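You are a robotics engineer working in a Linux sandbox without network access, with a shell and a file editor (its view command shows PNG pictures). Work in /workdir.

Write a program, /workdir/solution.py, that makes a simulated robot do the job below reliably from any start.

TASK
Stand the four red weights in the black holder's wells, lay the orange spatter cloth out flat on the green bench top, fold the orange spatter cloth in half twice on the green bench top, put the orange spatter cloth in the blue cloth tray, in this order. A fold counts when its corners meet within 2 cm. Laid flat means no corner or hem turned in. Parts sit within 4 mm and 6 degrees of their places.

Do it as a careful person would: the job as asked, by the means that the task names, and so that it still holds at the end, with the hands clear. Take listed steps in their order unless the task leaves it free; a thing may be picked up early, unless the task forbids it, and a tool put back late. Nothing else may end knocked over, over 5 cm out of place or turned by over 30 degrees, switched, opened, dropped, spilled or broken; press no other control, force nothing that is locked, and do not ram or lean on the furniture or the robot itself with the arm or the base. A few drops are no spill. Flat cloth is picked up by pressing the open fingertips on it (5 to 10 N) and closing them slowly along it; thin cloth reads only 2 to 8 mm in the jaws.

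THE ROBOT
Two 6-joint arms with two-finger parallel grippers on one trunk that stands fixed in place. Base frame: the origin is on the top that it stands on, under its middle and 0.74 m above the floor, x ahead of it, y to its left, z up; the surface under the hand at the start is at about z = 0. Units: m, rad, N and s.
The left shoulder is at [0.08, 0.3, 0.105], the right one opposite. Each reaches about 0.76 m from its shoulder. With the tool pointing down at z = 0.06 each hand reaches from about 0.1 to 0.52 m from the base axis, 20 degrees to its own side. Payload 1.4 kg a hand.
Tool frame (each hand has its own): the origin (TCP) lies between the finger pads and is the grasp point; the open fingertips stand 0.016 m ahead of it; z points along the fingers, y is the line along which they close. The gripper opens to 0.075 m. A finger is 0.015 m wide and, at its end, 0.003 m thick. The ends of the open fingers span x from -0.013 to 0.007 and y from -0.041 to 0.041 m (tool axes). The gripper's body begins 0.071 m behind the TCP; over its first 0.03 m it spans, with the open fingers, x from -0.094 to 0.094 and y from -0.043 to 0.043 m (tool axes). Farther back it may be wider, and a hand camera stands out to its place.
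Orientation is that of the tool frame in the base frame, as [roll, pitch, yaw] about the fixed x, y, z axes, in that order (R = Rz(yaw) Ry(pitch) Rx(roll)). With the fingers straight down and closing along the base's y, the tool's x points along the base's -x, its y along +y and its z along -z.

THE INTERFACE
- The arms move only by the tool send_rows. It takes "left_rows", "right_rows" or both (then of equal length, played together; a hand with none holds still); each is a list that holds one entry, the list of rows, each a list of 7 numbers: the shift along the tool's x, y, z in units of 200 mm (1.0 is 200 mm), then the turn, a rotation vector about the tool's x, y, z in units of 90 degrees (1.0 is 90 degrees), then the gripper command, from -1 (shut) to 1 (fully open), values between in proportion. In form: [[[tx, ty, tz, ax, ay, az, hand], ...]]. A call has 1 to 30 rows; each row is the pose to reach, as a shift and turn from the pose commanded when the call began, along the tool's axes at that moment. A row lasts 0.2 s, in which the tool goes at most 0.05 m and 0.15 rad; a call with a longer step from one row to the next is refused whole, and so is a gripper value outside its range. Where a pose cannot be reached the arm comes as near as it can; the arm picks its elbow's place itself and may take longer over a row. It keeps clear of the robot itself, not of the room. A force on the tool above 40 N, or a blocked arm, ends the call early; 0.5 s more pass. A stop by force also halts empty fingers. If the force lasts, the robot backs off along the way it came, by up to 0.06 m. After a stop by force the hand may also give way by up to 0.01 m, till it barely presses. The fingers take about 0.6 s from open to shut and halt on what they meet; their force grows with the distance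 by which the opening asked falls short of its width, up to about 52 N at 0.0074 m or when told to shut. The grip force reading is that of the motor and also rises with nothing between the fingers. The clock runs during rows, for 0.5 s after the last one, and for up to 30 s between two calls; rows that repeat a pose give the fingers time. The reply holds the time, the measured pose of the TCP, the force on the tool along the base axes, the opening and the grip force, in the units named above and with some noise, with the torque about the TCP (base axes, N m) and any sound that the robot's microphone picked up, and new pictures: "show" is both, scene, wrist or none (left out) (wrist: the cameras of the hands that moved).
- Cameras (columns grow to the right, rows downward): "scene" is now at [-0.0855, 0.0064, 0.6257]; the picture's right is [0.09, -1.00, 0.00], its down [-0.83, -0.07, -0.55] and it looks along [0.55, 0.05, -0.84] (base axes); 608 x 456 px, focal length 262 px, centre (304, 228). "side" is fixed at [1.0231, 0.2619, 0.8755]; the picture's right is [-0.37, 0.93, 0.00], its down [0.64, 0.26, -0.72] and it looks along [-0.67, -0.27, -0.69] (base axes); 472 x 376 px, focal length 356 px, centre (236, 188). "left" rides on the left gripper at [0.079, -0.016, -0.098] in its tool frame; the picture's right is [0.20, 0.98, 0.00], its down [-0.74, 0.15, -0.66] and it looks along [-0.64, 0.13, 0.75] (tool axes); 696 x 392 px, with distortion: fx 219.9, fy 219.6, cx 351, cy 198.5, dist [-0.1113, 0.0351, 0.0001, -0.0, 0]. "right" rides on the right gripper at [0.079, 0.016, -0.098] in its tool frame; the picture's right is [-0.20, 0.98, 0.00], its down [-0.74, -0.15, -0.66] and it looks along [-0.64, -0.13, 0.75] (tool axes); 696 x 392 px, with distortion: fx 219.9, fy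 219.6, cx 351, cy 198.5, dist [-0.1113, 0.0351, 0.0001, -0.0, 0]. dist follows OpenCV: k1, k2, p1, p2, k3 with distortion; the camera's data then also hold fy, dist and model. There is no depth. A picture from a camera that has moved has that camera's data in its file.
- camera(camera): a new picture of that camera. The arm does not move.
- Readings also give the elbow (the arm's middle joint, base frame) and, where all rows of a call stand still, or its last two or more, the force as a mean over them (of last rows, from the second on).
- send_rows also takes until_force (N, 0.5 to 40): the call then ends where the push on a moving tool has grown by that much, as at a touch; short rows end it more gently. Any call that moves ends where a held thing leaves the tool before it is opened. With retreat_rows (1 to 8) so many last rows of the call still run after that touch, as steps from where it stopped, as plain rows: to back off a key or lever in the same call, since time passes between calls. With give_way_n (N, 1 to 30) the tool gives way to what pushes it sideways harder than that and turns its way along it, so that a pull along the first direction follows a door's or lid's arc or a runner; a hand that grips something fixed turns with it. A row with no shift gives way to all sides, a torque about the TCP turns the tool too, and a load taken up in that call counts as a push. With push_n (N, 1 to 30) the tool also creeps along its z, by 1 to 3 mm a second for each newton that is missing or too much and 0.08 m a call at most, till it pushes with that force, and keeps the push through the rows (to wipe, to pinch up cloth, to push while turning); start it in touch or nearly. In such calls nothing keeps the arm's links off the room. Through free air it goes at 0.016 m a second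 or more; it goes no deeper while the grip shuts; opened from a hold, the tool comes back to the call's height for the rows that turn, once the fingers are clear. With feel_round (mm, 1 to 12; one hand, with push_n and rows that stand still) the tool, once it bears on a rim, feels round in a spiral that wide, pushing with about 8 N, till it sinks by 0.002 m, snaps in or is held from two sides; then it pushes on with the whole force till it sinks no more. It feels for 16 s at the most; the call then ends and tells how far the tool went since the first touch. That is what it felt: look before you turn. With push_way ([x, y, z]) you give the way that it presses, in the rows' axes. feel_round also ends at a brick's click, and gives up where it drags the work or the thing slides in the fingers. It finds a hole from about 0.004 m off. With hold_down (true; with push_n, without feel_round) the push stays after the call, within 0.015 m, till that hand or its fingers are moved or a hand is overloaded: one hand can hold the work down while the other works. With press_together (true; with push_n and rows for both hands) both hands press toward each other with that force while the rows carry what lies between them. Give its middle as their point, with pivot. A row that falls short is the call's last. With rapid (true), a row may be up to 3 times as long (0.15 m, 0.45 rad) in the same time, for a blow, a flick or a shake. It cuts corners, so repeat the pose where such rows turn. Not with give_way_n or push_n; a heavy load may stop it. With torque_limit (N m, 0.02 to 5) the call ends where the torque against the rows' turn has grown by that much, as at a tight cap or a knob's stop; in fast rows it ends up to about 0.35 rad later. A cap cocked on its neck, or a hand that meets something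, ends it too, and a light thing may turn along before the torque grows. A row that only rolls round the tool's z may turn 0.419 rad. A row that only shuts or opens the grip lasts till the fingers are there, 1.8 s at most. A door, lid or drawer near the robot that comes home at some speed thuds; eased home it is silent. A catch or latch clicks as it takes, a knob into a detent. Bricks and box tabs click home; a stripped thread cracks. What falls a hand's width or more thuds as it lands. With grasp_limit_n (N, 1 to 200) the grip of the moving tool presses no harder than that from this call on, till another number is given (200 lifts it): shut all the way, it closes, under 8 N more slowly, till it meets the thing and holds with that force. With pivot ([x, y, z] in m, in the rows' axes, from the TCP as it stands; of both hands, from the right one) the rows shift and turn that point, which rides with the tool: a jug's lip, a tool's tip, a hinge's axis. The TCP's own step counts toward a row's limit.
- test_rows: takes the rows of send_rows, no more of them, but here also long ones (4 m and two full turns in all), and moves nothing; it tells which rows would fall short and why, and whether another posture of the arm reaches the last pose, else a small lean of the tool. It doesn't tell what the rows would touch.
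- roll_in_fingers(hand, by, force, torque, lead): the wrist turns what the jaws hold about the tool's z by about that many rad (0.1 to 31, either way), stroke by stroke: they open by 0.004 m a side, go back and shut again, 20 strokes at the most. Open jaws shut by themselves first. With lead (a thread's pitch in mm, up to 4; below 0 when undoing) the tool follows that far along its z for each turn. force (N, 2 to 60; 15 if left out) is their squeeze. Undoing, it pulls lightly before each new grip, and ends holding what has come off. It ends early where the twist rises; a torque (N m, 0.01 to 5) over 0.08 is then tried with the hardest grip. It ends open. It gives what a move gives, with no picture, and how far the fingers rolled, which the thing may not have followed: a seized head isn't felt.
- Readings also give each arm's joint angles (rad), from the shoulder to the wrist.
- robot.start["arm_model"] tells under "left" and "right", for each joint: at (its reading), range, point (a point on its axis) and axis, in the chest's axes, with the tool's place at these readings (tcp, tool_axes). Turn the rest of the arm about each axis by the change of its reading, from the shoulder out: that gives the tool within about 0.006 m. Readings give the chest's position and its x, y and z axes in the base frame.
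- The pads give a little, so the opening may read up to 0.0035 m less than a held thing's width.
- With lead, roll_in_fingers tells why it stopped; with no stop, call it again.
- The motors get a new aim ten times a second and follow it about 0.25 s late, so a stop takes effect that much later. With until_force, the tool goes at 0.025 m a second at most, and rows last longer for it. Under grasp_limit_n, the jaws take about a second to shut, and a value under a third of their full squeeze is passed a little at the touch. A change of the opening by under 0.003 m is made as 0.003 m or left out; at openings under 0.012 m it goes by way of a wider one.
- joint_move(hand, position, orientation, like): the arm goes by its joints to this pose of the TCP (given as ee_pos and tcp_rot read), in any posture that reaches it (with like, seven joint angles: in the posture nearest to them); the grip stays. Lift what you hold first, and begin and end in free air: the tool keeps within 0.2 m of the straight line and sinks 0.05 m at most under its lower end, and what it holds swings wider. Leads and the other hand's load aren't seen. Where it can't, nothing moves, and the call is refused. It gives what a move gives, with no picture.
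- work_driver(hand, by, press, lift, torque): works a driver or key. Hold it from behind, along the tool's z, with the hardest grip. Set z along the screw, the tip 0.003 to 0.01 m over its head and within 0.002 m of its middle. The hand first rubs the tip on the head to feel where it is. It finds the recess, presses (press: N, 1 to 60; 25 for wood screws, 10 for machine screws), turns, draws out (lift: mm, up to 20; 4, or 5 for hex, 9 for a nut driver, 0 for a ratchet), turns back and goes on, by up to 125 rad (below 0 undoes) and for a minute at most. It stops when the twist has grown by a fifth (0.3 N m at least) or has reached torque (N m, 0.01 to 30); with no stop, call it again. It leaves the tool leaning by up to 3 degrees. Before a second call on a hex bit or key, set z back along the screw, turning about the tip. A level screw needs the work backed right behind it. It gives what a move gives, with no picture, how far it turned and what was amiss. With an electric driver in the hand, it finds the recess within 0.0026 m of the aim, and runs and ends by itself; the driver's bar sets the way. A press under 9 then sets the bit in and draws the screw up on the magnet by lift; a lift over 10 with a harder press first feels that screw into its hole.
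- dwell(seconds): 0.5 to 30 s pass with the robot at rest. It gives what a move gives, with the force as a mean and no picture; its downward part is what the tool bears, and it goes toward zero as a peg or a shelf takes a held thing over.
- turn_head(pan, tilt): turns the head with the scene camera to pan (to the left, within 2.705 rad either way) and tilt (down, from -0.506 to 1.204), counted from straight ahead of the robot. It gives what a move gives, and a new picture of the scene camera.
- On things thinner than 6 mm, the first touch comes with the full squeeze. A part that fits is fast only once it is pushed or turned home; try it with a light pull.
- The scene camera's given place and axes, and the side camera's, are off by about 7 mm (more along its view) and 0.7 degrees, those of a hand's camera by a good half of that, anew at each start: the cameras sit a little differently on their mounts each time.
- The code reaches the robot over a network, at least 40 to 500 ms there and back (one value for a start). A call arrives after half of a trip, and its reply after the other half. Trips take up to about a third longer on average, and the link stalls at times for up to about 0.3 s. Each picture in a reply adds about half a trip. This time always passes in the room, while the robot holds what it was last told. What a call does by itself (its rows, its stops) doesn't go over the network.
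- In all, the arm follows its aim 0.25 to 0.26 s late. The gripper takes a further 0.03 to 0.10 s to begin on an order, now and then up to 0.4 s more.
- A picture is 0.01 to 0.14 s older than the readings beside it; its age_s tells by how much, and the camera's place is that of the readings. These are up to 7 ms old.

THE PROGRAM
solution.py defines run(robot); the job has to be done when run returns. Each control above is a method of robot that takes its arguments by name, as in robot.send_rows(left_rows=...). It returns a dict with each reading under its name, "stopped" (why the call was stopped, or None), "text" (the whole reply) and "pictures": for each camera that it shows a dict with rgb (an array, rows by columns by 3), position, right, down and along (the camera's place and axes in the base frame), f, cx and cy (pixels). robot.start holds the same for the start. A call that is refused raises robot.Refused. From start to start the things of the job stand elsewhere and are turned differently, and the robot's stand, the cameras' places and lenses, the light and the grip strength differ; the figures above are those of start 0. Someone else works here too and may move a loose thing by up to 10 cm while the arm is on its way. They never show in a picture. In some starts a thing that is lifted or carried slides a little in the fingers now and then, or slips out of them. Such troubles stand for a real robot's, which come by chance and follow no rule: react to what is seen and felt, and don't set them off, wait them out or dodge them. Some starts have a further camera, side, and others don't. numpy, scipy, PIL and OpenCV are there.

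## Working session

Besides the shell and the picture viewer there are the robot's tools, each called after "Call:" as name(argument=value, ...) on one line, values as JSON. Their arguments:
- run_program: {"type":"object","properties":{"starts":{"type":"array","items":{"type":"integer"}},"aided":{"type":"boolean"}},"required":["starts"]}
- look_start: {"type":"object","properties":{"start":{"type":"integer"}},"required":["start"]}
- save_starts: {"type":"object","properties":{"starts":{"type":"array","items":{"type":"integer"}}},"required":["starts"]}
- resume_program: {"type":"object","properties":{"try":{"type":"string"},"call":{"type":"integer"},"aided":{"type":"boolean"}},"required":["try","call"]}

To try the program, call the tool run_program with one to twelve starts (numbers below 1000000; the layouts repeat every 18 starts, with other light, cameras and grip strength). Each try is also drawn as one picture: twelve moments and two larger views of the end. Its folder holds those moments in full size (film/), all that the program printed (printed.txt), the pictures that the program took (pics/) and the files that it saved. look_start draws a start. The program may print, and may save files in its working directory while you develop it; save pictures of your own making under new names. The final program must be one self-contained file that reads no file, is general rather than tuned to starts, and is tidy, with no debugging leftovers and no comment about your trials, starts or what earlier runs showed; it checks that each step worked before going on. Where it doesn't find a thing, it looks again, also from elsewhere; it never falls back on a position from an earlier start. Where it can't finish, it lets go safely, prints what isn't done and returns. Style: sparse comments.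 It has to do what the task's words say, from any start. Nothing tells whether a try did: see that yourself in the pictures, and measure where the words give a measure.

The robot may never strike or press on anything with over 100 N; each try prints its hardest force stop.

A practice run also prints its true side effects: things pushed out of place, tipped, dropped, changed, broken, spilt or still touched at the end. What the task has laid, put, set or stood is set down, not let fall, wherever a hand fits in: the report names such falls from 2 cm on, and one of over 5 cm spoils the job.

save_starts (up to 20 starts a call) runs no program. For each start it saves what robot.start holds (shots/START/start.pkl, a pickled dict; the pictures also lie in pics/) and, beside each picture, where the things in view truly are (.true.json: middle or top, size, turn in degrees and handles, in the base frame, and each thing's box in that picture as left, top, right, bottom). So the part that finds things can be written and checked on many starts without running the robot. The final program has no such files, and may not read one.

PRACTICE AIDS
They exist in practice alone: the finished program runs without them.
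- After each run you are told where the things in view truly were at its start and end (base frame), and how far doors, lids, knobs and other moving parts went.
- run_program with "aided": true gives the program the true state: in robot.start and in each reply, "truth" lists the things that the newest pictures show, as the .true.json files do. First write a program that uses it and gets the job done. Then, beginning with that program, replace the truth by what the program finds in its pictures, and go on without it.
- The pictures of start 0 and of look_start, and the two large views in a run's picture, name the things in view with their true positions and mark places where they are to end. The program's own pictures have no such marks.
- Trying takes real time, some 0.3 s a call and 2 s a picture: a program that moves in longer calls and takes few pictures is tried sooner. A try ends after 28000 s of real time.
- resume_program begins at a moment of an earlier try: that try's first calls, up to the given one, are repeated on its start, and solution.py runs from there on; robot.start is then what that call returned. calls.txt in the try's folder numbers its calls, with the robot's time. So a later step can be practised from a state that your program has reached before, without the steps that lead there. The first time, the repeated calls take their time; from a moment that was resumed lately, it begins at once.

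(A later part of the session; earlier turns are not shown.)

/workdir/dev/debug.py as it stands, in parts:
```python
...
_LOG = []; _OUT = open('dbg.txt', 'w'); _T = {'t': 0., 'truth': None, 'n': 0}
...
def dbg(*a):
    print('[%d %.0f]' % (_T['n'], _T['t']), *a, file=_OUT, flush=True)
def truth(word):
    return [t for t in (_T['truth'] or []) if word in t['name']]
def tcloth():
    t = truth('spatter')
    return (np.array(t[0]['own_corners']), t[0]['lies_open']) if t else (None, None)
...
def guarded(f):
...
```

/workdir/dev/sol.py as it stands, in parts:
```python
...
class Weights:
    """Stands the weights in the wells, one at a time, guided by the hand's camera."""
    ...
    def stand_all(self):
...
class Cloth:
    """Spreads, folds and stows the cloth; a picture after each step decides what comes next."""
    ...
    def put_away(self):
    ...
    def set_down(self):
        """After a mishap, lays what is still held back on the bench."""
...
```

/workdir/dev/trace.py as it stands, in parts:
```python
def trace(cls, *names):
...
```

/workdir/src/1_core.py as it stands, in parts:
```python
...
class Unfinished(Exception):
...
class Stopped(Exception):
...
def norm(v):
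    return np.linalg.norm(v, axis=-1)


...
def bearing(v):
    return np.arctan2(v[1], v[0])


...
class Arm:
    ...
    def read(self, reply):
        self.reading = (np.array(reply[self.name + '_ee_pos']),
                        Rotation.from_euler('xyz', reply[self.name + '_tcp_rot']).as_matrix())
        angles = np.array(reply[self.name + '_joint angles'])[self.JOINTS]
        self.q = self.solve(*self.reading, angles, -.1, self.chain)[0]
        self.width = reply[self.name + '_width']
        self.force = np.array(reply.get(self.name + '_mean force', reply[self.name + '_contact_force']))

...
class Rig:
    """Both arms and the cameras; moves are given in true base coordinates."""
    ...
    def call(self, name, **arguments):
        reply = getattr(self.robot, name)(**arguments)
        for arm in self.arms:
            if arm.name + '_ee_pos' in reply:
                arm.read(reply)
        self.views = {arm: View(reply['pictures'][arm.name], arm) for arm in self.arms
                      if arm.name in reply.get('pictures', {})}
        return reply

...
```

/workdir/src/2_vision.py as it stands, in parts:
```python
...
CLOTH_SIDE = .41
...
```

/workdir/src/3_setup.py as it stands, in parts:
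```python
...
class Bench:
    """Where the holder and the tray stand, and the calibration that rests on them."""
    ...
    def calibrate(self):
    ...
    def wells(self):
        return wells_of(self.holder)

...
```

```bash
cd /workdir && cat src/6_cloth.py src/7_main.py
```

```text
# ---------------------------------------------------------------- the cloth

HALF = CLOTH_SIDE / 2
WHOLE_RANGE, FOLDED_RANGE = (CLOTH_SIDE - .016, CLOTH_SIDE + .018), (HALF - .035, HALF + .02)


class Cloth:
    """Spreads, folds and stows the cloth; a picture after each step decides what comes next."""

    def __init__(self, rig, bench):
        self.rig, self.bench, self.hands = rig, bench, Hands(rig)
        self.folds = 0
        self.hem_tries = self.shifts = 0
        self.missed = []

    def put_away(self):
        for _ in range(24):
            self.rig.park(*self.rig.arms)
            view, patch = self.find()
            sheet = Sheet(view, patch)
            if self.folds == 2 and self.is_stowed(patch, sheet):
                return
            try:
                self.advance(patch, sheet)
            except Stopped:
                self.set_down()
        raise Unfinished('the cloth does not lie folded twice in the tray')

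    def find(self):
        for heading in (None, 1., 1.9):
            if heading:
                self.rig.park(*self.rig.arms, heading=heading)
            view = self.bench.survey()
            for arm in self.rig.arms:
                arm.obstacles = self.bench.obstacles
            patch = Patch(view)
            if patch.area > .004:
                return view, patch
        raise Unfinished('the cloth is not to be seen on the bench')

    def is_stowed(self, patch, sheet):
        return outside(self.bench.tray, TRAY.foot[0], patch.rim).max() < .004 and max(*sheet.depths, *sheet.widths) < HALF + .03

    def advance(self, patch, sheet):
        if sheet.measures(WHOLE_RANGE, WHOLE_RANGE, .016):
            self.folds = self.hem_tries = 0
            if not self.shift(sheet, self.place, 0., .02):
                self.fold_once(sheet)
        elif self.folds and sheet.measures(FOLDED_RANGE, WHOLE_RANGE, .018):
            self.folds = 1
            stance = self.straddle(sheet.centre, sheet.yaw)
            if stance[0] > .13 or not self.shift(sheet, *self.strip_place(), .005):
                self.fold_again(sheet, *stance[1:])
        elif self.folds == 2 and sheet.measures(FOLDED_RANGE, FOLDED_RANGE, .022):
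            self.stow(sheet)
        else:
            self.folds = 0
            self.spread(patch)

    def set_down(self):
        """After a mishap, lays what is still held back on the bench."""
        rig, hands = self.rig, self.hands
        held = [arm for arm in rig.arms if hands.holds(arm)]
        aloft = any(arm.pose[0][2] > .07 or arm.pose[0][0] > self.bench.edge for arm in held)
        keeper = max(held, key=lambda arm: -abs(arm.base[1] - self.place[1])) if aloft else None
        for arm in rig.arms:
            if arm is not keeper:
                rig.recover(arm)
                rig.park(arm)
        if keeper:
            rig.recover(keeper, let_go=False)
            hands.roll[keeper] = np.clip(-keeper.q[5] * keeper.axes[5] @ keeper.tcp_axes[:, 2], -1.6, 1.6)
            try:
                hands.carry({keeper: (at(self.place + [.08, 0], .42), None)})
                hands.carry({keeper: (np.array([.24, self.place[1] + .04 * keeper.side, .035]), None)}, pace=.025)
                hands.let_go(keeper)
            except Stopped:
                rig.recover(keeper)

    @property
    def place(self):
        """Where the middle of the flat cloth belongs."""
        return np.array([self.bench.edge - HALF - .025, np.clip(0., *self.bench.lane(HALF + .035))])

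    def shift(self, sheet, centre, yaw, tolerance):
        """Slides the cloth to a place by its leading hem, unless it is there or will not come nearer."""
        size = sheet.depths.mean(), sheet.widths.mean()
        off = norm(square(sheet.centre, sheet.yaw, size) - square(centre, yaw, size)).max()
        tight = self.bench.room(square(sheet.centre, sheet.yaw, size)) < 0 or sheet.corners[:, 0].max() > self.bench.edge - .004
        if off < tolerance * (1 if tight else 2) or self.shifts >= 2:
            self.shifts = 0
            return False
        self.shifts += 1
        self.slide(sheet.centre, sheet.yaw, size[0], centre, yaw)
        return True

    def slide(self, centre, yaw, depth, goal, goal_yaw):
        ahead = (depth / 2 - .05) * (1 if goal[0] > centre[0] + .01 else -1)
        self.hands.slide({arm: [middle + ahead * towards(angle) + arm.side * .11 * across(towards(angle))
                                for middle, angle in ((centre, yaw), (goal, goal_yaw))] for arm in self.rig.arms})

    # -------- spreading

    def spread(self, patch):
        """Two neighbouring corners come by way of two opposite ones: the lowest point of a hanging cloth is a corner."""
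        hands, (x, y) = self.hands, self.place
        hem = self.hem_corners(patch) if self.hem_tries < 2 else None
        self.hem_tries = self.hem_tries + 1 if hem else 0
        if hem:
            self.take(hem)
        else:
            arm = self.take_tip(patch)
            for _ in range(3):
                self.take_far_end(arm)
                span = hands.stretch(x, y, .34)
                if span > 1.16 * CLOTH_SIDE:
                    break
                hands.let_go(arm)
                self.rig.park(arm)
                arm = self.rig.other(arm)
            else:
                raise Stopped('opposite corners were not found')
            self.take_apex(span - .01)
        span = hands.stretch(x - .02, y, .42)
        if not .78 * CLOTH_SIDE < span < 1.04 * CLOTH_SIDE:
            raise Stopped('these are not neighbouring corners')
        self.lay_out(span - .005)

    def tip_cost(self, arm, tip, inward):
        point = tip + .025 * inward
        fingers = point + np.outer([-.03, 0, .03], across(inward))
        walls = min(outside(self.bench.holder, HOLDER.top[0], fingers).min(),
                    np.abs(outside(self.bench.tray, TRAY.top[0] - .006, fingers)).min(), self.bench.edge - point[0])
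        return (self.hands.stance(arm, point, inward)[0] + 3 * (walls < .004)
                + sum(norm(tip - other) < .03 for other in self.missed))

    def hem_corners(self, patch):
        tips = [(tip, patch.inward(tip)) for tip, _ in patch.tips()] if patch.area > .4 * CLOTH_SIDE ** 2 else []
        options = [(self.tip_cost(self.rig.left, *a) + self.tip_cost(self.rig.right, *b) + 10 * abs(norm(a[0] - b[0]) - .405), k, a, b)
                   for k, (a, b) in enumerate(itertools.permutations(tips, 2))
                   if .36 < norm(a[0] - b[0]) < .43 and a[0][1] - b[0][1] > .3]
        return dict(zip(self.rig.arms, min(options)[2:])) if options and min(options)[0] < 2 else None

    def take_tip(self, patch):
        middle = patch.points.mean(0)
        tips = sorted(((fill - 2 * norm(tip - middle), tip, patch.inward(tip)) for tip, fill in patch.tips()),
                      key=lambda option: option[0])[:5] + [(1., middle, towards(0.))]
        options = [(rank + .15 * self.tip_cost(arm, tip, inward), arm, tip, inward) for rank, tip, inward in tips
                   for arm in self.rig.arms]
        _, arm, tip, inward = min(options, key=lambda option: option[0])
        self.take({arm: (tip, inward)})
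        return arm

    def take(self, tips, jaw=.042, depth=.024):
        """Pinches just inside each tip, as the hand's own picture shows it."""
        hands, grips = self.hands, {}
        for arm, (tip, inward) in tips.items():
            self.missed.append(tip)
            grips[arm] = self.grip_at(arm, tip, inward, depth)
        for arm, view in hands.hover(grips).items():
            tip, inward = tips[arm]
            patch = Patch(view, tip, (.11, .11))
            if not len(patch.points) or norm(patch.points - grips[arm][0]).min() > .02:
                raise Stopped('the cloth is not where it was')
            near = [(norm(other - tip), other) for other, _ in patch.tips() if patch.inward(other) @ inward > .5]
            gap, other = min(near, key=lambda option: option[0], default=(1., None))
            if gap < .03:
                grips[arm] = self.grip_at(arm, other, patch.inward(other), depth, grips[arm][1])
        hands.pinch(grips, jaw, tries=2)
        del self.missed[-len(tips):]

    def grip_at(self, arm, tip, inward, depth, axes=None):
        point = tip + depth * inward
        if axes is not None:
            return point, axes
        _, axes, self.hands.facing[arm] = self.hands.stance(arm, point, inward)
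        if axes is None:
            raise Stopped('out of reach')
        return point, axes

    def take_far_end(self, arm):
        """Lets the cloth hang from one hand and draws it out along the bench; the other hand takes its end."""
        hands, (x, y) = self.hands, self.place
        top = np.array([x + .01, y - .09 * arm.side, .52])
        hands.carry({arm: (at(.7 * arm.goal[0] + .3 * top, .22), None)})
        hands.carry({arm: (top, None)}, rest=1)
        hands.carry({arm: (np.array([x + .08, y + .42 * arm.side, .17]), -arm.side * np.pi / 2)}, rest=1)
        patch = Patch(self.rig.look())
        ends = patch.rim[(arm.goal[0][1] - patch.rim[:, 1]) * arm.side > .15]
        if not len(ends):
            raise Stopped('the end of the cloth is not to be seen')
        tip = ends[np.argmax(norm(ends - arm.goal[0][:2]))]
        self.take({self.rig.other(arm): (tip, patch.inward(tip))})

    def take_apex(self, span):
        """Lays the doubled triangle down; one hand lets go and takes the upper corner at its apex."""
        hands, (x, y) = self.hands, self.place
        arm = min(self.rig.arms, key=lambda arm: abs(arm.base[1] - y + .03))
        hands.carry_both(x + .15, y - .02 * arm.side, .3, span)
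        hands.carry_both(.25, y - .02 * arm.side, .1, span, pace=.03)
        hands.carry({arm: (np.array([.23, y + .09 * arm.side, .04]), None)})
        hands.let_go(arm)
        self.rig.park(arm)
        patch = Patch(self.rig.look(), (.4, y), (.3, .2))
        if not len(patch.rim):
            raise Stopped('the cloth is not to be seen')
        tip = patch.rim[np.argmax(patch.rim[:, 0])]
        self.take({arm: (tip, patch.inward(tip))}, jaw=.036, depth=.021)

    def lay_out(self, span):
        """Lays the hanging cloth away from the robot, so that its top drops over the edge, and slides it back."""
        hands, edge, y = self.hands, self.bench.edge, self.place[1]
        hands.carry_both(edge - .295, y, .45, span, .7, rest=2)
        hands.carry_both(edge - .265, y, .38, span, .7)
        hands.carry_both(edge + .025, y, .07, span, .7, pace=.03)
        hands.carry_both(edge + .075, y, .04, span, .7, pace=.02)
        patch = Patch(self.rig.look(), (edge - .25, y), (.24, .35))
        if patch.area < .42 * CLOTH_SIDE ** 2:
            raise Stopped('the cloth has not opened')
        hands.let_go(*self.rig.arms)
        centre = patch.points.mean(0)
        hem = patch.rim[(np.abs(patch.rim[:, 1] - centre[1]) < .14) & (patch.rim[:, 0] < centre[0])]
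        slope, x = np.polyfit(hem[:, 1] - centre[1], hem[:, 0], 1)
        yaw = np.clip(-np.arctan(slope), -.3, .3)
        sides = (patch.points[patch.points[:, 0] < x + .1] - [x, centre[1]]) @ across(towards(yaw))
        middle = [x, centre[1]] + np.percentile(sides, [1, 99]).mean() * across(towards(yaw))
        self.slide(middle + HALF * towards(yaw), yaw, CLOTH_SIDE, self.place, 0.)

    # -------- folding: lifted by its middle line, the cloth hangs with its corners together

    def fold_once(self, sheet):
        hands, grips = self.hands, {}
        for arm in self.rig.arms:
            hands.facing[arm], hands.lean[arm] = 1, 0.
            point = self.side_middle(arm, sheet.corners)
            grips[arm] = point, hands.upright(arm, point, sheet.yaw - arm.side * np.pi / 2)
        for arm, view in hands.hover(grips).items():
            grips[arm] = self.side_middle(arm, sheet.seen_by(view, np.full(2, CLOTH_SIDE), [.002, .002])), grips[arm][1]
        centre, yaw = self.strip_place()
        hands.pinch(grips, .04, 10., tries=3)
        left, right = (grips[arm][0] for arm in self.rig.arms)
        span, middle = norm(left - right) + .01, (left + right) / 2
        hands.together(hands.abreast(at(middle + [.02, 0], .12), sheet.yaw, span, 0., .02),
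                       hands.abreast(at(middle + [.05, 0], .27), 0., span, .3))
        self.lay_fold(span, centre + [0, middle[1] - sheet.centre[1]], yaw)
        self.folds = 1

    @staticmethod
    def side_middle(arm, corners):
        right, left = corners[:2].mean(0), corners[2:].mean(0)
        return (left if arm.side > 0 else right) + arm.side * .018 * unit(right - left)

    def straddle(self, centre, yaw):
        """Two hands one behind the other on a strip: the room between the arms, the far arm and its lean."""
        best = 0., None, None
        for far in self.rig.arms:
            near, out = self.rig.other(far), (HALF / 2 - .018) * towards(yaw)
            lean = next((lean for lean in np.arange(0, .55, .1) if self.hands.can_touch(far, centre + out, tool(yaw, lean))), None)
            if lean is not None and self.hands.can_touch(near, centre - out, tool(yaw, .6)):
                a, b = (arm.links(arm.solve(self.hands.touching(point, R, .015), R)[0])[0] for arm, point, R
                        in ((far, centre + out, tool(yaw, lean)), (near, centre - out, tool(yaw, .6))))
                room = min(norm(a[3:] - b[2]).min(), norm(b[3:] - a[2]).min(), .18) - .02 * lean
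                best = max(best, (room, far, lean), key=lambda option: option[0])
        return best

    def strip_place(self):
        """A place for the strip from which both hands can take it for the second fold."""
        best, y = (-1., np.array([.335, self.place[1]]), 0.), self.place[1]
        options = itertools.product((0., .08, -.08, .16, -.16), (.335, .36, .385), (0., .015, -.015, .03, -.03))
        for yaw, x, aside in sorted(options, key=lambda option: 2 * abs(option[0]) + 3 * option[1] + 2 * abs(option[2])):
            centre = np.array([x, y + aside])
            outline = cloth_outline(square(centre, yaw, (HALF, CLOTH_SIDE)), 0.)[1][:, :2]
            squeeze = max(0., .012 - self.bench.room(outline))
            if .15 - 2 * squeeze > best[0]:
                score = min(self.straddle(centre, yaw)[0], .15) - 2 * squeeze - .03 * abs(yaw)
                best = max(best, (score, centre, yaw), key=lambda option: option[0])
            if best[0] > .147:
                break
        return best[1:]

    def fold_again(self, sheet, far, lean):
        rig, hands = self.rig, self.hands
        if far is None:
            self.folds = 0
            raise Stopped('the strip is out of reach')
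        near, ahead = rig.other(far), towards(sheet.yaw)
        hands.facing, hands.lean = {far: -1, near: 1}, {far: -lean, near: .6}
        size, grips = np.array([sheet.depths.mean(), CLOTH_SIDE + .002]), {}
        for arm, hem, inside, back, R in ((far, [1, 2], -.02, .09, tool(sheet.yaw, lean)), (near, [0, 3], .014, 0., tool(sheet.yaw, .6))):
            above = hands.touching(sheet.corners[hem].mean(0) + (inside - back) * ahead, R, .04 + .3 * back)
            view = rig.go(arm, *rig.route(arm, above + [0, .1 * arm.side, .01], R), Step(above, jaw=OPEN), look=True)
            grips[arm] = sheet.seen_by(view, size, [.005, .002])[hem].mean(0) + inside * ahead, R
            rig.go(arm, Step(hands.touching(*grips[arm], .03)), rest=0)
        hands.pinch(grips, OPEN, 10., tries=3)
        span, middle = norm(grips[far][0] - grips[near][0]) + .008, (grips[far][0] + grips[near][0]) / 2
        centre = np.array([self.bench.edge - .14, np.clip(.05 * far.side, *self.bench.lane(HALF / 2 + .03))])
        yaw, steps = sheet.yaw - far.side * np.pi / 2, []
        for share, onward, z in ((.08, 0., .1), (.35, 0., .245), (.55, .55, .26), (.75, .75, .26), (1., 1., .26)):
            hands.lean[far] = -lean + onward * (lean + .1)
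            steps.append(hands.abreast(at(middle + onward * (centre - middle), z), yaw * (1 - share), span, .45 * share, .025))
        hands.together(*steps)
        self.lay_fold(span, centre, 0.)
        self.folds = 2

    def lay_fold(self, span, centre, yaw):
        """Draws the hanging halves in over the bench's edge, which keeps their hems from turning under."""
        hands, edge, ahead = self.hands, self.bench.edge, towards(yaw)
        end = centre - .09 * ahead
        y = end[1] + .3 * ahead[1]
        hands.together(*(hands.abreast([edge + x, y, z], 0., span, tilt)
                         for x, z, tilt in ((-.075, .27, .5), (.035, .25, .7), (.04, .13, .7))), rest=2)
        hands.together(hands.abreast([edge - .025, y, .05], 0., span, .7, .02),
                       hands.abreast([edge - .115, .7 * y + .3 * end[1], .035], .4 * yaw, span, .6, .02),
                       hands.abreast(at(end + .03 * ahead, .025), yaw, span, .5, .02),
                       hands.abreast(at(end, .02), yaw, span, .5, .01), rest=1)
        self.rig.move({arm: [Step(jaw=arm.width * 2.5 + .01), Step(arm.goal[0] + at(-.03 * ahead, .008), pace=.008),
                             Step(arm.goal[0] + at(-.03 * ahead, .05))] for arm in self.rig.arms}, rest=0)

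    # -------- into the tray

    def stow(self, sheet):
        """Pinches all layers near the leading side, trails the packet over the rim and smooths the ridge out again."""
        rig, hands, bench, arm = self.rig, self.hands, self.bench, self.bench.tray_arm

        def side_towards(yaw, way):
            return max((towards(yaw + k * np.pi / 2) for k in range(4)), key=lambda side: side @ way)

        def step(point, way, height, pace=.02):
            R = hands.upright(arm, point, bearing(way) - arm.side * np.pi / 2)
            return Step(hands.touching(point, R, height), R, press=0., pace=pace)

        lead = side_towards(sheet.yaw, unit(bench.tray[:2] - sheet.centre) + [0, arm.side])
        point = sheet.centre + (HALF / 2 - .062) * lead
        R = step(point, lead, 0.).R
        view = hands.hover({arm: (point, R)}, .06)[arm]
        corners = sheet.seen_by(view, np.array([sheet.depths.mean(), sheet.widths.mean()]), [.004, .004])
        point = corners.mean(0) + (np.sort((corners - corners.mean(0)) @ lead)[2:].mean() - .062) * lead
        hands.pinch({arm: (point, R)}, OPEN, 10., tries=2, least=.0035)
        bench.survey()
        way, tray = side_towards(bench.tray[2], unit(bench.tray[:2] - point) + [0, arm.side]), bench.tray[:2]
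        rig.go(arm, step(point + .02 * lead, lead, .035, .01), step(tray - .21 * way, way, .062), step(tray - .03 * way, way, .06),
               step(tray + .04 * way, way, .04), step(tray + .03 * way, way, .005, .008), Step(press=7., rows=2))
        hands.confirm([arm])
        rig.go(arm, Step(arm.goal[0] + at(.018 * way, 0), jaw=OPEN, rows=8), Step(press=0.), Step(arm.goal[0] + at(.018 * way, .06), pace=.015))


def run(robot):
    rig = Rig(robot)
    bench = Bench(rig)
    bench.calibrate()
    Weights(rig, bench).stand_all()
    Cloth(rig, bench).put_away()
```

```bash
cd /workdir && cat dev/build.sh dev/debug.py dev/trace.py dev/off.py dev/show.sh dev/resume.py dev/e_w.py
```

```text
#!/bin/bash
cd /workdir; cat src/*.py > dev/sol.py
if [ -n "$1" ]; then cat src/*.py dev/debug.py "$@" > solution.py; else cat src/*.py > solution.py; fi
python3 -m py_compile solution.py && date


# ================================================================ development only
import pickle as _pk, time as _tm, traceback as _tb
_LOG = []; _OUT = open('dbg.txt', 'w'); _T = {'t': 0., 'truth': None, 'n': 0}
np.set_printoptions(suppress=True, linewidth=200, precision=4)
def dbg(*a):
    print('[%d %.0f]' % (_T['n'], _T['t']), *a, file=_OUT, flush=True)
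def truth(word):
    return [t for t in (_T['truth'] or []) if word in t['name']]
def tcloth():
    t = truth('spatter')
    return (np.array(t[0]['own_corners']), t[0]['lies_open']) if t else (None, None)
_call = Rig.call
def _logged(self, name, **kw):
    r = _call(self, name, **kw)
    _T['n'] += 1; _T['t'] = r.get('t', _T['t'])
    if r.get('truth'): _T['truth'] = r['truth']
    st = {a.name: dict(q=a.q, goal_q=a.goal_q, error=a.error, lens_place=a.lens_place, lens_turn=a.lens_turn, way=a.way, aim=a.aim, jaw=a.jaw, press=a.press) for a in self.arms}
    _LOG.append(dict(n=_T['n'], name=name, kw={k: v for k, v in kw.items() if not k.endswith('_rows')}, reply=r, arms=st, scene_error=self.scene_error, wall=_tm.time()))
    if r.get('stopped'): dbg('STOPPED', r['stopped'])
    for k in r:
        if 'out of reach' in k: dbg('REACH', k[:5], r[k])
    txt = r.get('text', '')
    for line in txt.split('\n'):
        if name not in ('camera', 'test_rows') and not line.startswith(('t:', 'left', 'right', 'chest', 'head', 'stopped')): dbg('TEXT', line)
    return r
Rig.call = _logged
def save_log(robot):
    _pk.dump(dict(start=robot.start, log=_LOG), open('log.pkl', 'wb'))
def guarded(f):
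    def g(robot):
        _T['truth'] = robot.start.get('truth'); t0 = _tm.time()
        try:
            f(robot)
        except Exception:
            dbg(_tb.format_exc()); print(_tb.format_exc()[-400:])
        finally:
            dbg('real', round(_tm.time() - t0)); save_log(robot)
    return g
_BENCH = []
_binit = Bench.__init__
def _bi(self, rig): _binit(self, rig); _BENCH.append(self)
Bench.__init__ = _bi
_save = save_log
def save_log(robot):
    b = _BENCH[-1] if _BENCH else None
    extra = dict(holder=b.holder, tray=b.tray) if b else {}
    _pk.dump(dict(start=globals().get('_START', robot.start), log=_LOG, **extra), open('log.pkl', 'wb'))

_play = Rig.play
def _played(self, tracks, look, rest):
    try: _play(self, tracks, look, rest)
    finally:
        _LOG[-1]['after'] = {a.name: dict(q=a.q, goal_q=a.goal_q, error=a.error, lens_place=a.lens_place, lens_turn=a.lens_turn, way=a.way, aim=a.aim, jaw=a.jaw, press=a.press) for a in self.arms}
    for a in tracks:
        if norm(a.pose[0] - a.goal[0]) > .014: dbg('SHORT', a.name, 'goal', a.goal[0], 'is', a.pose[0])
Rig.play = _played
def trace(cls, *names):
    def fmt(x):
        if isinstance(x, View): return 'view'
        if isinstance(x, Arm): return x.name
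        if isinstance(x, (list, tuple)): return '[' + ' '.join(fmt(y) for y in x[:6]) + ']'
        if isinstance(x, np.ndarray): return str(x) if x.size <= 12 else 'arr%s' % (x.shape,)
        if isinstance(x, float): return '%.4g' % x
        return str(x)[:60]
    for name in names:
        def make(f, name):
            def g(self, *a, **k):
                dbg('>', name, fmt(a), k or '')
                r = f(self, *a, **k)
                if r is not None: dbg('<', name, fmt(r))
                return r
            return g
        setattr(cls, name, make(getattr(cls, name), name))
_f = fit_outlines
def fit_outlines(*a, **k):
    x, c = _f(*a, **k); dbg('  fit', x, c); return x, c
_rec = Rig.recover
def _recover(self, *a):
    import sys; dbg('RECOVER', sys.exc_info()[1]); return _rec(self, *a)
Rig.recover = _recover
from sol import *
import sol,pickle,glob,os,sys
np.set_printoptions(suppress=True,linewidth=200,precision=4)
class Log:
    def __init__(s,d):
        L=pickle.load(open(d+'/log.pkl','rb')); s.start=L['start']; s.log=L['log']
        class R: start=L['start']
        s.holder,s.tray=L.get('holder'),L.get('tray')
        s.rig=Rig(R)
    def pics(s,name):
        return [i for i,e in enumerate(s.log) if name in e['reply'].get('pictures',{})]
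    def view(s,i,name,raw=False):
        e=s.log[i]
        if name in('scene','side'):
            v=View(e['reply']['pictures'][name]); return v if raw or name=='side' else v.corrected(e['scene_error'])
        a=getattr(s.rig,name); a.q=e['arms'][name]['q']
        if not raw:
            for k in('error','lens_place','lens_turn'): setattr(a,k,e['arms'][name][k])
        return View(e['reply']['pictures'][name],a)
    def truth(s,word,i=None):
        T=s.start['truth'] if i is None else s.log[i]['reply'].get('truth',[])
        return [t for t in T if word in t['name']]
def draw(v,outs,sc=1,flip=None):
    im=cv2.resize(v.rgb,None,fx=sc,fy=sc,interpolation=cv2.INTER_CUBIC) if sc!=1 else v.rgb.copy()
    for o in outs:
        for u in v.project(o if isinstance(o,np.ndarray) else o[1]):
            if np.abs(u).max()<5000: cv2.circle(im,tuple(np.round((u+.5)*sc-.5).astype(int)),1,(255,255,0),-1)
    return im[::-1,::-1].copy() if (hasattr(v,'q') if flip is None else flip) else im
def sheet(ims,cols,name='a',sc=1):
    if sc!=1: ims=[cv2.resize(i,None,fx=sc,fy=sc,interpolation=cv2.INTER_AREA) for i in ims]
    H=max(i.shape[0] for i in ims);W=max(i.shape[1] for i in ims)
    M=np.zeros(((len(ims)+cols-1)//cols*H,cols*W,3),np.uint8)
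    for k,i in enumerate(ims): M[k//cols*H:k//cols*H+i.shape[0],k%cols*W:k%cols*W+i.shape[1]]=i
    cv2.imwrite(f'/workdir/view/{name}.png',M[:,:,::-1])
def label(im,t):
    im=np.ascontiguousarray(im); cv2.putText(im,str(t),(4,16),0,.55,(255,255,0),1,cv2.LINE_AA); return im
def tagged(dirs,crop=None,cams=None,tags=None,sc=1,name='a',cols=None):
    rows=[]
    for d in dirs:
        L=Log(d); row=[]
        for i,e in enumerate(L.log):
            if 'tag' not in e or (tags and not any(e['tag'].startswith(t) for t in tags)): continue
            for cam in e['reply'].get('pictures',{}):
                if cams and cam not in cams: continue
                v=L.view(i,cam); im=v.rgb.copy()
                T=[t for t in e['reply'].get('truth',[]) if 'spatter' in t['name']]
                im=np.clip(im*(120/max(np.median(im[...,1]),60)),0,255).astype(np.uint8)
                P=v.project(np.array(T[0]['own_corners'])) if T else []
                if cam in('left','right'): im=im[::-1,::-1].copy(); P=np.array(im.shape[1::-1])-1-P if len(P) else P; box=(180,90,520,392)
                elif cam=='scene': box=(134,60,474,362)
                else:
                    u=v.project(np.array([.36,0,.15])).astype(int); x=np.clip(u[0]-135,0,im.shape[1]-270); y=np.clip(u[1]-120,0,im.shape[0]-240); box=(x,y,x+270,y+240)
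                k=340*sc/(box[2]-box[0]); im=cv2.resize(im[box[1]:box[3],box[0]:box[2]],None,fx=k,fy=k,interpolation=cv2.INTER_CUBIC if k>=1 else cv2.INTER_AREA)
                for j,p in enumerate(P):
                    if np.abs(p).max()<3000:
                        q=((p-box[:2]+.5)*k).astype(int); cv2.circle(im,tuple(q),1,(255,255,255),-1); cv2.putText(im,str(j),tuple(q+[3,-3]),0,.4,(255,255,255),1)
                row.append(label(im,d.split('start')[-1]+' '+e['tag']))
        rows.append(row)
    n=cols or max(map(len,rows))
    sheet([im for r in rows for im in r+[np.zeros((2,2,3),np.uint8)]*(-len(r)%n)],n,name)
#!/bin/bash
# show.sh RUN [tagged args]
cd /workdir/dev; date; d=$(ls -d ../runs/$1_start* | tr '\n' ' '); for x in $d; do echo $x; grep -v '^ \|^Traceback\|^$' $x/dbg.txt | cut -c1-190 | tail -${N:-40}; done
python3 -c "
from off import *
tagged('$d'.split(),${2:-cols=6,sc=.9})"
"""usage: resume.py TRY CALL files...   builds solution.py with the state after that call embedded"""
import sys, pickle, base64, zlib, subprocess, numpy as np
d, n = '/workdir/runs/' + sys.argv[1], int(sys.argv[2])
L = pickle.load(open(d + '/log.pkl', 'rb'))
e = [e for e in L['log'] if e['n'] == n][0]
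def plain(x):
    if isinstance(x, dict): return {k: plain(v) for k, v in x.items() if k not in ('rgb', 'text')}
    if isinstance(x, (list, tuple)): return [plain(v) for v in x]
    if isinstance(x, np.ndarray): return x.tolist()
    if isinstance(x, np.generic): return x.item()
    return x
# the aim is updated after the call returns: take the state logged at the beginning of the next call if there is one
nxt = [x for x in L['log'] if x['n'] == n + 1]
arms = e.get('after') or (nxt[0]['arms'] if nxt and nxt[0]['name'] == 'camera' else e['arms'])
assert e['name'] == 'camera' or 'after' in e or (nxt and nxt[0]['name'] == 'camera'), 'resume at a camera call'
st = plain(dict(start=L['start'], arms=arms, scene_error=e['scene_error'], holder=L['holder'], tray=L['tray'], n=n, extra=e.get('extra', {})))
open('/workdir/dev/_state.py', 'w').write('\n_STATE = ' + repr(st) + '''
_START = _STATE['start']
def resumed(robot):
    class R: start = _START
    rig = Rig(R); rig.robot = robot
    for a in rig.arms:
        for k, v in _STATE['arms'][a.name].items():
            setattr(a, k, tuple(np.array(x) for x in v) if k == 'aim' else np.array(v) if isinstance(v, list) else v)
    rig.scene_error = np.array(_STATE['scene_error']); _T['n'] = _STATE['n']
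    b = Bench(rig); b.holder, b.tray = np.array(_STATE['holder']), np.array(_STATE['tray'])
    b.holder_arm, b.tray_arm = sorted(rig.arms, key=lambda arm: norm(arm.base - b.holder[:2]))
    b.view = rig.look()
    return rig, b
''')
subprocess.run(['/workdir/dev/build.sh', 'dev/_state.py'] + sys.argv[3:])
trace(Weights, 'fetch', 'grip', 'carry', 'seat', 'offset', 'check', 'release', 'set_aside', 'search')
@guarded
def run(robot):
    rig = Rig(robot); b = Bench(rig)
    b.calibrate()
    for a in rig.arms: dbg(a.name, a.lens_place, np.degrees(a.error[:6]), a.error[6:])
    w = Weights(rig, b); w.stand_all()
    dbg([(t['centre'], t.get('tilt')) for t in truth('weight')], b.wells)
```

```bash
cd /workdir && cat > src/7_main.py <<'EOF'


def run(robot):
    rig = Rig(robot)
    bench = Bench(rig)
    cloth = Cloth(rig, bench)
    left_to_do = ['stand the weights in the wells', 'spread the cloth, fold it twice and put it in the tray']
    try:
        bench.calibrate()
        weights = Weights(rig, bench)
        weights.stand_all()
        left_to_do.pop(0)
        cloth.put_away()
        left_to_do = ['stand the weights in the wells again']
        weights.stand_all()
        print('Done.')
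    except (Unfinished, Stopped) as problem:
        print(f'Stopped: {problem}. Not done: {"; ".join(left_to_do)}.')
        try:
            cloth.set_down()
        except Stopped as problem:
            print(f'The hands could not be parked: {problem}.')
EOF
python3 - <<'EOF'
import re
p='/workdir/src/1_core.py'; s=open(p).read()
s=s.replace("""        reply = getattr(self.robot, name)(**arguments)
        for arm in self.arms:
            if arm.name""","""        try:
            reply = getattr(self.robot, name)(**arguments)
        except self.robot.Refused as refusal:
            raise Stopped(str(refusal))
        for arm in self.arms:
            if arm.name""")
open(p,'w').write(s)
EOF
cat > dev/e_all.py <<'EOF'
trace(Weights, 'fetch', 'seat', 'check', 'set_aside', 'search')
trace(Cloth, 'set_down', 'shift', 'slide', 'spread', 'hem_corners', 'take_tip', 'take', 'take_far_end', 'take_apex', 'lay_out', 'fold_once', 'strip_place', 'fold_again', 'lay_fold', 'stow', 'is_stowed')
trace(Hands, 'stretch', 'let_go')
_sinit = Stopped.__init__
def _si(self, *a): _sinit(self, *a); dbg('!! Stopped', *a)
Stopped.__init__ = _si
def tag(t):
    _LOG[-1]['tag'] = '%d %s' % (_T['n'], t)
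def snap(rig, t, cams=('scene',)):
    if not globals().get('SNAP', True): return
    views = rig.views
    for cam in cams:
        if cam == 'side' and 'side' not in globals().get('_START', rig.robot.start)['pictures']: continue
        rig.call('camera', camera=cam); tag(t)
    rig.views = views
    c, o = tcloth()
    if c is not None: dbg('   true', t, np.round(c, 3).tolist(), o)
def after(cls, name, f):
    g = getattr(cls, name)
    def h(self, *a, **k):
        r = g(self, *a, **k); f(self, r, *a, **k); return r
    setattr(cls, name, h)
def before(cls, name, f):
    g = getattr(cls, name)
    def h(self, *a, **k):
        f(self, *a, **k); return g(self, *a, **k)
    setattr(cls, name, h)
def _found(self, r):
    tag('find f%d' % self.folds)
    _LOG[-1]['extra'] = dict(edge=self.bench.edge, folds=self.folds, holder=self.bench.holder, tray=self.bench.tray)
    c, o = tcloth()
    if c is not None:
        d = norm(c[:, None] - c)
        dbg('   TRUE', np.round(c, 3).tolist(), o, 'gaps', np.round(np.sort(d[np.triu_indices(4, 1)]) * 1000).astype(int))
after(Cloth, 'find', _found)
after(Sheet, '__init__', lambda s, r, v, p: dbg('   SHEET c', s.centre, 'yaw %.2f' % s.yaw, 'd', s.depths, 'w', s.widths, 'flaw %.4f' % s.flaw, 'area %.3f' % (p.area / CLOTH_SIDE ** 2)))
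after(Hands, 'stretch', lambda s, r, *a: snap(s.rig, 'stretch %.3f' % r))
after(Hands, 'hover', lambda s, r, *a: tag('hover'))
def _pinched(self, arms):
    dbg('   held', [(a.name, round(a.width, 4)) for a in arms])
before(Hands, 'confirm', _pinched)
def _grips(self, grips, *a, **k):
    c, o = tcloth()
    for arm, (p, R) in grips.items():
        dbg('   PINCH', arm.name, p, 'facing', self.facing.get(arm), 'head %.2f' % bearing(-R[:, 0]), 'z', R[:, 2], '' if c is None else np.round(norm(c[:, :2] - p), 3))
before(Hands, 'pinch', _grips)
_lk = Rig.look
def _look(self, arm=None):
    import sys
    r = _lk(self, arm); n = sys._getframe(1).f_code.co_name
    if n != 'survey':
        tag(n); c, o = tcloth()
        if c is not None: dbg('   true', n, np.round(c, 3).tolist())
    return r
Rig.look = _look
after(Bench, 'calibrate', lambda b, r: dbg('CAL holder', b.holder, 'tray', b.tray, 'edge', b.edge, [(a.name, np.round(np.degrees(a.error[:6]), 1).tolist()) for a in b.rig.arms]))
after(Weights, 'stand_all', lambda w, r: dbg('WEIGHTS', [np.round(t['centre'], 4).tolist() for t in truth('weight')], w.bench.wells.round(4).tolist()))
_n = [0]
def _limit(self, *a):
    _n[0] += 1
    if _n[0] > LIMIT: raise Unfinished('debug limit')
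before(Cloth, 'advance', _limit)
LIMIT = 10
run = guarded(run)
EOF
dev/build.sh dev/trace.py dev/e_all.py; cat dev/lay.py | head -40
```

```text
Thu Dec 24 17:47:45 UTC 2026
import json,glob,numpy as np
LAY=[]
for s in range(18):
    T={}
    for f in glob.glob(f'/workdir/shots/{s}/pics/*.true.json'):
        for t in json.load(open(f))['things']: T[t['name']]=t
    tr=T['cloth tray']; b=[t for n,t in T.items() if 'bench' in n][0]
    LAY.append(dict(tray=np.r_[tr['top'][:2],np.radians(tr['yaw'])],holder=np.r_[np.add(b['top'][:2],[.075,-.36]),0],far=b['top'][0]+.36))
if __name__=='__main__':
    import cv2
    ims=[]
    for s,l in enumerate(LAY):
        im=np.full((260,420,3),255,np.uint8); P=lambda p:(int(240-p[1]*330),int(225-p[0]*330))
        def box(c,h,col):
            R=np.array([[np.cos(c[2]),-np.sin(c[2])],[np.sin(c[2]),np.cos(c[2])]]); K=c[:2]+np.array([[1,1],[1,-1],[-1,-1],[-1,1]])*h@R.T
            cv2.polylines(im,[np.array([P(k) for k in K])],True,col,1); return K
        K=box(l['tray'],.14,(255,0,0)); H=box(l['holder'],.072,(0,0,0)); lo,hi=H[:,1].max(),K[:,1].min()
        box(np.array([l['far']-.225,(lo+hi)/2,0]),.205,(0,128,255)); cv2.line(im,P([l['far'],.7]),P([l['far'],-.5]),(0,150,0))
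        for y in(-.3,0,.3): cv2.circle(im,P([.06*(y!=0),y]),16,(99,99,99))
        cv2.putText(im,'%d lane %.2f..%.2f w%.2f mid %.2f'%(s,lo,hi,hi-lo,(lo+hi)/2),(4,14),0,.5,(0,0,0)); ims.append(im)
    cv2.imwrite('/workdir/view/a.png',np.vstack([np.hstack((ims+[im*0]*2)[k:k+4]) for k in range(0,20,4)]))
```

Call:
run_program(starts=[1,2,4,6,11,16], aided=true)

```text
start 1: the program ran to its end; ended at 419 s after 175 calls; force stops 0; side effects: spatter cloth is still touched; picture: runs/031_start1/film.png
truly, at the start (base frame, m): red cloth weight middle [0.499, -0.192, 0.023], turned -36.0 degrees; red cloth weight middle [0.557, -0.262, 0.023], turned 120.0 degrees; red cloth weight middle [0.412, -0.509, 0.023], turned 145.0 degrees; red cloth weight middle [0.473, -0.312, 0.023], turned -109.0 degrees; orange spatter cloth middle [0.394, 0.073, 0.024], its own corners [[0.401, -0.055, 0.001], [0.475, 0.066, 0.004], [0.268, 0.187, 0.001], [0.388, -0.025, 0.05]], 17% lying open; green bench top top [0.235, 0.05, 0.0], turned 90.0 degrees; cloth tray top [0.263, 0.353, 0.004], turned 91.0 degrees; blue cloth tray middle [0.263, 0.353, 0.015], turned 91.0 degrees
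truly, at the end (base frame, m): red cloth weight middle [0.272, -0.346, 0.028], turned -62.0 degrees; red cloth weight middle [0.346, -0.272, 0.028], turned 121.0 degrees; red cloth weight middle [0.346, -0.346, 0.028], turned 160.0 degrees; red cloth weight middle [0.272, -0.273, 0.028], turned -112.0 degrees; orange spatter cloth middle [0.343, -0.215, 0.202], its own corners [[0.392, -0.258, 0.173], [0.294, -0.21, 0.011], [0.318, -0.283, 0.022], [0.398, -0.225, 0.287]], 9% lying open; green bench top top [0.235, 0.05, 0.0], turned 90.0 degrees; cloth tray top [0.263, 0.353, 0.004], turned 91.0 degrees; blue cloth tray middle [0.263, 0.353, 0.015], turned 91.0 degrees
py", line 1532, in run
    cloth.put_away()
    ~~~~~~~~~~~~~~^^
  File "solution.py", line 1201, in put_away
    self.set_down()
    ~~~~~~~~~~~~~^^
  File "solution.py", line 1612, in g
    r = f(self, *a, **k)
  File "solution.py", line 1246, in set_down
    rig.recover(keeper, let_go=False)
    ~~~~~~~~~~~^^^^^^^^^^^^^^^^^^^^^^
TypeError: _recover() got an unexpected keyword argument 'let_go'

start 2: the program ran to its end; ended at 265 s after 107 calls; force stops 0; side effects: spatter cloth is still touched; picture: runs/031_start2/film.png
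truly, at the start (base frame, m): red cloth weight middle [0.511, -0.335, 0.023], turned -71.0 degrees; red cloth weight middle [0.439, -0.447, 0.023], turned -56.0 degrees; red cloth weight middle [0.495, -0.203, 0.023], turned 44.0 degrees; red cloth weight middle [0.425, -0.185, 0.023], turned -167.0 degrees; orange spatter cloth middle [0.365, -0.035, 0.02], its own corners [[0.427, -0.138, 0.001], [0.432, 0.008, 0.001], [0.202, 0.011, 0.001], [0.389, -0.151, 0.024]], 19% lying open; green bench top top [0.235, 0.05, 0.0], turned 90.0 degrees; cloth tray top [0.286, 0.501, 0.004], turned 95.0 degrees; blue cloth tray middle [0.286, 0.501, 0.015], turned 95.0 degrees
truly, at the end (base frame, m): red cloth weight middle [0.346, -0.346, 0.028], turned -75.0 degrees; red cloth weight middle [0.272, -0.346, 0.028], turned -49.0 degrees; red cloth weight middle [0.348, -0.274, 0.028], turned 36.0 degrees; red cloth weight middle [0.272, -0.274, 0.028], turned -177.0 degrees; orange spatter cloth middle [0.277, 0.047, 0.011], its own corners [[0.251, 0.312, 0.099], [0.449, 0.025, 0.002], [0.253, -0.091, 0.018], [0.438, 0.01, 0.004]], 34% lying open; green bench top top [0.235, 0.05, 0.0], turned 90.0 degrees; cloth tray top [0.286, 0.501, 0.004], turned 95.0 degrees; blue cloth tray middle [0.286, 0.501, 0.015], turned 95.0 degrees
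py", line 1532, in run
    cloth.put_away()
    ~~~~~~~~~~~~~~^^
  File "solution.py", line 1201, in put_away
    self.set_down()
    ~~~~~~~~~~~~~^^
  File "solution.py", line 1612, in g
    r = f(self, *a, **k)
  File "solution.py", line 1246, in set_down
    rig.recover(keeper, let_go=False)
    ~~~~~~~~~~~^^^^^^^^^^^^^^^^^^^^^^
TypeError: _recover() got an unexpected keyword argument 'let_go'

start 4: the program ran to its end; ended at 325 s after 133 calls; force stops 0; side effects: spatter cloth is still touched; picture: runs/031_start4/film.png
truly, at the start (base frame, m): red cloth weight middle [0.549, -0.44, 0.023], turned 17.0 degrees; red cloth weight middle [0.456, -0.284, 0.023], turned -47.0 degrees; red cloth weight middle [0.447, -0.485, 0.023], turned 80.0 degrees; red cloth weight middle [0.358, -0.237, 0.023], turned -52.0 degrees; orange spatter cloth middle [0.274, 0.051, 0.023], its own corners [[0.292, -0.084, 0.001], [0.354, 0.044, 0.005], [0.164, 0.094, 0.001], [0.285, -0.023, 0.044]], 18% lying open; green bench top top [0.235, 0.0, 0.0], turned 90.0 degrees; cloth tray top [0.325, 0.366, 0.004], turned 119.0 degrees; blue cloth tray middle [0.325, 0.366, 0.015], turned 119.0 degrees
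truly, at the end (base frame, m): red cloth weight middle [0.346, -0.396, 0.028], turned 15.0 degrees; red cloth weight middle [0.272, -0.396, 0.028], turned -73.0 degrees; red cloth weight middle [0.345, -0.323, 0.028], turned 101.0 degrees; red cloth weight middle [0.272, -0.322, 0.028], turned -69.0 degrees; orange spatter cloth middle [0.545, -0.134, -0.011], its own corners [[0.675, -0.242, 0.003], [0.616, 0.049, -0.138], [0.671, -0.263, 0.017], [0.297, -0.242, 0.006]], 34% lying open; green bench top top [0.235, 0.0, 0.0], turned 90.0 degrees; cloth tray top [0.325, 0.366, 0.004], turned 119.0 degrees; blue cloth tray middle [0.325, 0.366, 0.015], turned 119.0 degrees
py", line 1532, in run
    cloth.put_away()
    ~~~~~~~~~~~~~~^^
  File "solution.py", line 1201, in put_away
    self.set_down()
    ~~~~~~~~~~~~~^^
  File "solution.py", line 1612, in g
    r = f(self, *a, **k)
  File "solution.py", line 1246, in set_down
    rig.recover(keeper, let_go=False)
    ~~~~~~~~~~~^^^^^^^^^^^^^^^^^^^^^^
TypeError: _recover() got an unexpected keyword argument 'let_go'

start 6: the program ran to its end; ended at 291 s after 118 calls; force stops 0; side effects: spatter cloth on the floor; picture: runs/031_start6/film.png
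truly, at the start (base frame, m): red cloth weight middle [0.449, -0.206, 0.023], turned -71.0 degrees; red cloth weight middle [0.51, -0.119, 0.023], turned 10.0 degrees; red cloth weight middle [0.441, -0.109, 0.023], turned 30.0 degrees; red cloth weight middle [0.529, -0.019, 0.023], turned -167.0 degrees; orange spatter cloth middle [0.38, 0.248, 0.023], its own corners [[0.424, 0.125, 0.001], [0.463, 0.265, 0.001], [0.233, 0.319, 0.001], [0.421, 0.141, 0.027]], 16% lying open; green bench top top [0.235, 0.25, 0.0], turned 90.0 degrees; cloth tray top [0.274, 0.555, 0.004], turned 105.0 degrees; blue cloth tray middle [0.274, 0.555, 0.015], turned 105.0 degrees
truly, at the end (base frame, m): red cloth weight middle [0.272, -0.148, 0.028], turned -49.0 degrees; red cloth weight middle [0.348, -0.146, 0.028], turned 17.0 degrees; red cloth weight middle [0.273, -0.074, 0.028], turned 51.0 degrees; red cloth weight middle [0.346, -0.073, 0.028], turned -157.0 degrees; orange spatter cloth middle [0.637, 0.258, -0.727], its own corners [[0.64, 0.079, -0.739], [0.622, 0.441, -0.733], [0.709, 0.479, -0.738], [0.739, 0.136, -0.736]], 30% lying open; green bench top top [0.235, 0.25, 0.0], turned 90.0 degrees; cloth tray top [0.274, 0.555, 0.004], turned 105.0 degrees; blue cloth tray middle [0.274, 0.555, 0.015], turned 105.0 degrees
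Stopped: the cloth is not to be seen on the bench. Not done: spread the cloth, fold it twice and put it in the tray.

start 11: the program ran to its end; ended at 501 s after 202 calls; force stops 1, the hardest at 40 N; side effects: spatter cloth is still touched; picture: runs/031_start11/film.png
truly, at the start (base frame, m): red cloth weight middle [0.453, -0.339, 0.023], turned -57.0 degrees; red cloth weight middle [0.444, -0.246, 0.023], turned 156.0 degrees; red cloth weight middle [0.274, -0.233, 0.023], turned 61.0 degrees; red cloth weight middle [0.4, -0.439, 0.023], turned -140.0 degrees; orange spatter cloth middle [0.299, -0.006, 0.021], its own corners [[0.337, -0.127, 0.001], [0.397, 0.0, 0.003], [0.154, 0.066, 0.001], [0.306, -0.109, 0.003]], 20% lying open; green bench top top [0.185, 0.0, 0.0], turned 90.0 degrees; cloth tray top [0.357, 0.269, 0.004], turned 93.0 degrees; blue cloth tray middle [0.357, 0.269, 0.015], turned 93.0 degrees
truly, at the end (base frame, m): red cloth weight middle [0.296, -0.397, 0.028], turned -73.0 degrees; red cloth weight middle [0.299, -0.322, 0.033], turned 140.0 degrees; red cloth weight middle [0.222, -0.324, 0.028], turned 74.0 degrees; red cloth weight middle [0.222, -0.396, 0.028], turned -120.0 degrees; orange spatter cloth middle [0.292, -0.296, 0.232], its own corners [[0.253, -0.381, 0.125], [0.345, -0.303, 0.287], [0.334, -0.26, 0.108], [0.247, -0.335, 0.019]], 11% lying open; green bench top top [0.185, 0.0, 0.0], turned 90.0 degrees; cloth tray top [0.357, 0.269, 0.004], turned 93.0 degrees; blue cloth tray middle [0.357, 0.269, 0.015], turned 93.0 degrees
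py", line 1532, in run
    cloth.put_away()
    ~~~~~~~~~~~~~~^^
  File "solution.py", line 1201, in put_away
    self.set_down()
    ~~~~~~~~~~~~~^^
  File "solution.py", line 1612, in g
    r = f(self, *a, **k)
  File "solution.py", line 1246, in set_down
    rig.recover(keeper, let_go=False)
    ~~~~~~~~~~~^^^^^^^^^^^^^^^^^^^^^^
TypeError: _recover() got an unexpected keyword argument 'let_go'

start 16: the program ran to its end; ended at 685 s after 283 calls; force stops 0; side effects: spatter cloth on the floor; picture: runs/031_start16/film.png
truly, at the start (base frame, m): red cloth weight middle [0.436, -0.221, 0.023], turned 67.0 degrees; red cloth weight middle [0.447, -0.362, 0.023], turned 47.0 degrees; red cloth weight middle [0.516, -0.195, 0.023], turned -90.0 degrees; red cloth weight middle [0.505, -0.441, 0.023], turned 49.0 degrees; orange spatter cloth middle [0.265, 0.1, 0.022], its own corners [[0.245, -0.031, 0.001], [0.344, 0.072, 0.002], [0.155, 0.233, 0.001], [0.251, -0.006, 0.033]], 19% lying open; green bench top top [0.235, 0.05, 0.0], turned 90.0 degrees; cloth tray top [0.318, 0.458, 0.004], turned 92.0 degrees; blue cloth tray middle [0.318, 0.458, 0.015], turned 92.0 degrees
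truly, at the end (base frame, m): red cloth weight middle [0.272, -0.274, 0.028], turned 64.0 degrees; red cloth weight middle [0.272, -0.346, 0.028], turned 44.0 degrees; red cloth weight middle [0.346, -0.346, 0.028], turned -111.0 degrees; red cloth weight middle [0.346, -0.273, 0.028], turned 72.0 degrees; orange spatter cloth middle [0.571, 0.068, -0.732], its own corners [[0.435, 0.28, -0.739], [0.637, 0.18, -0.739], [0.661, -0.158, -0.724], [0.416, -0.096, -0.738]], 55% lying open; green bench top top [0.235, 0.05, 0.0], turned 90.0 degrees; cloth tray top [0.318, 0.458, 0.004], turned 92.0 degrees; blue cloth tray middle [0.318, 0.458, 0.015], turned 92.0 degrees
Stopped: the cloth is not to be seen on the bench. Not done: spread the cloth, fold it twice and put it in the tray.
```

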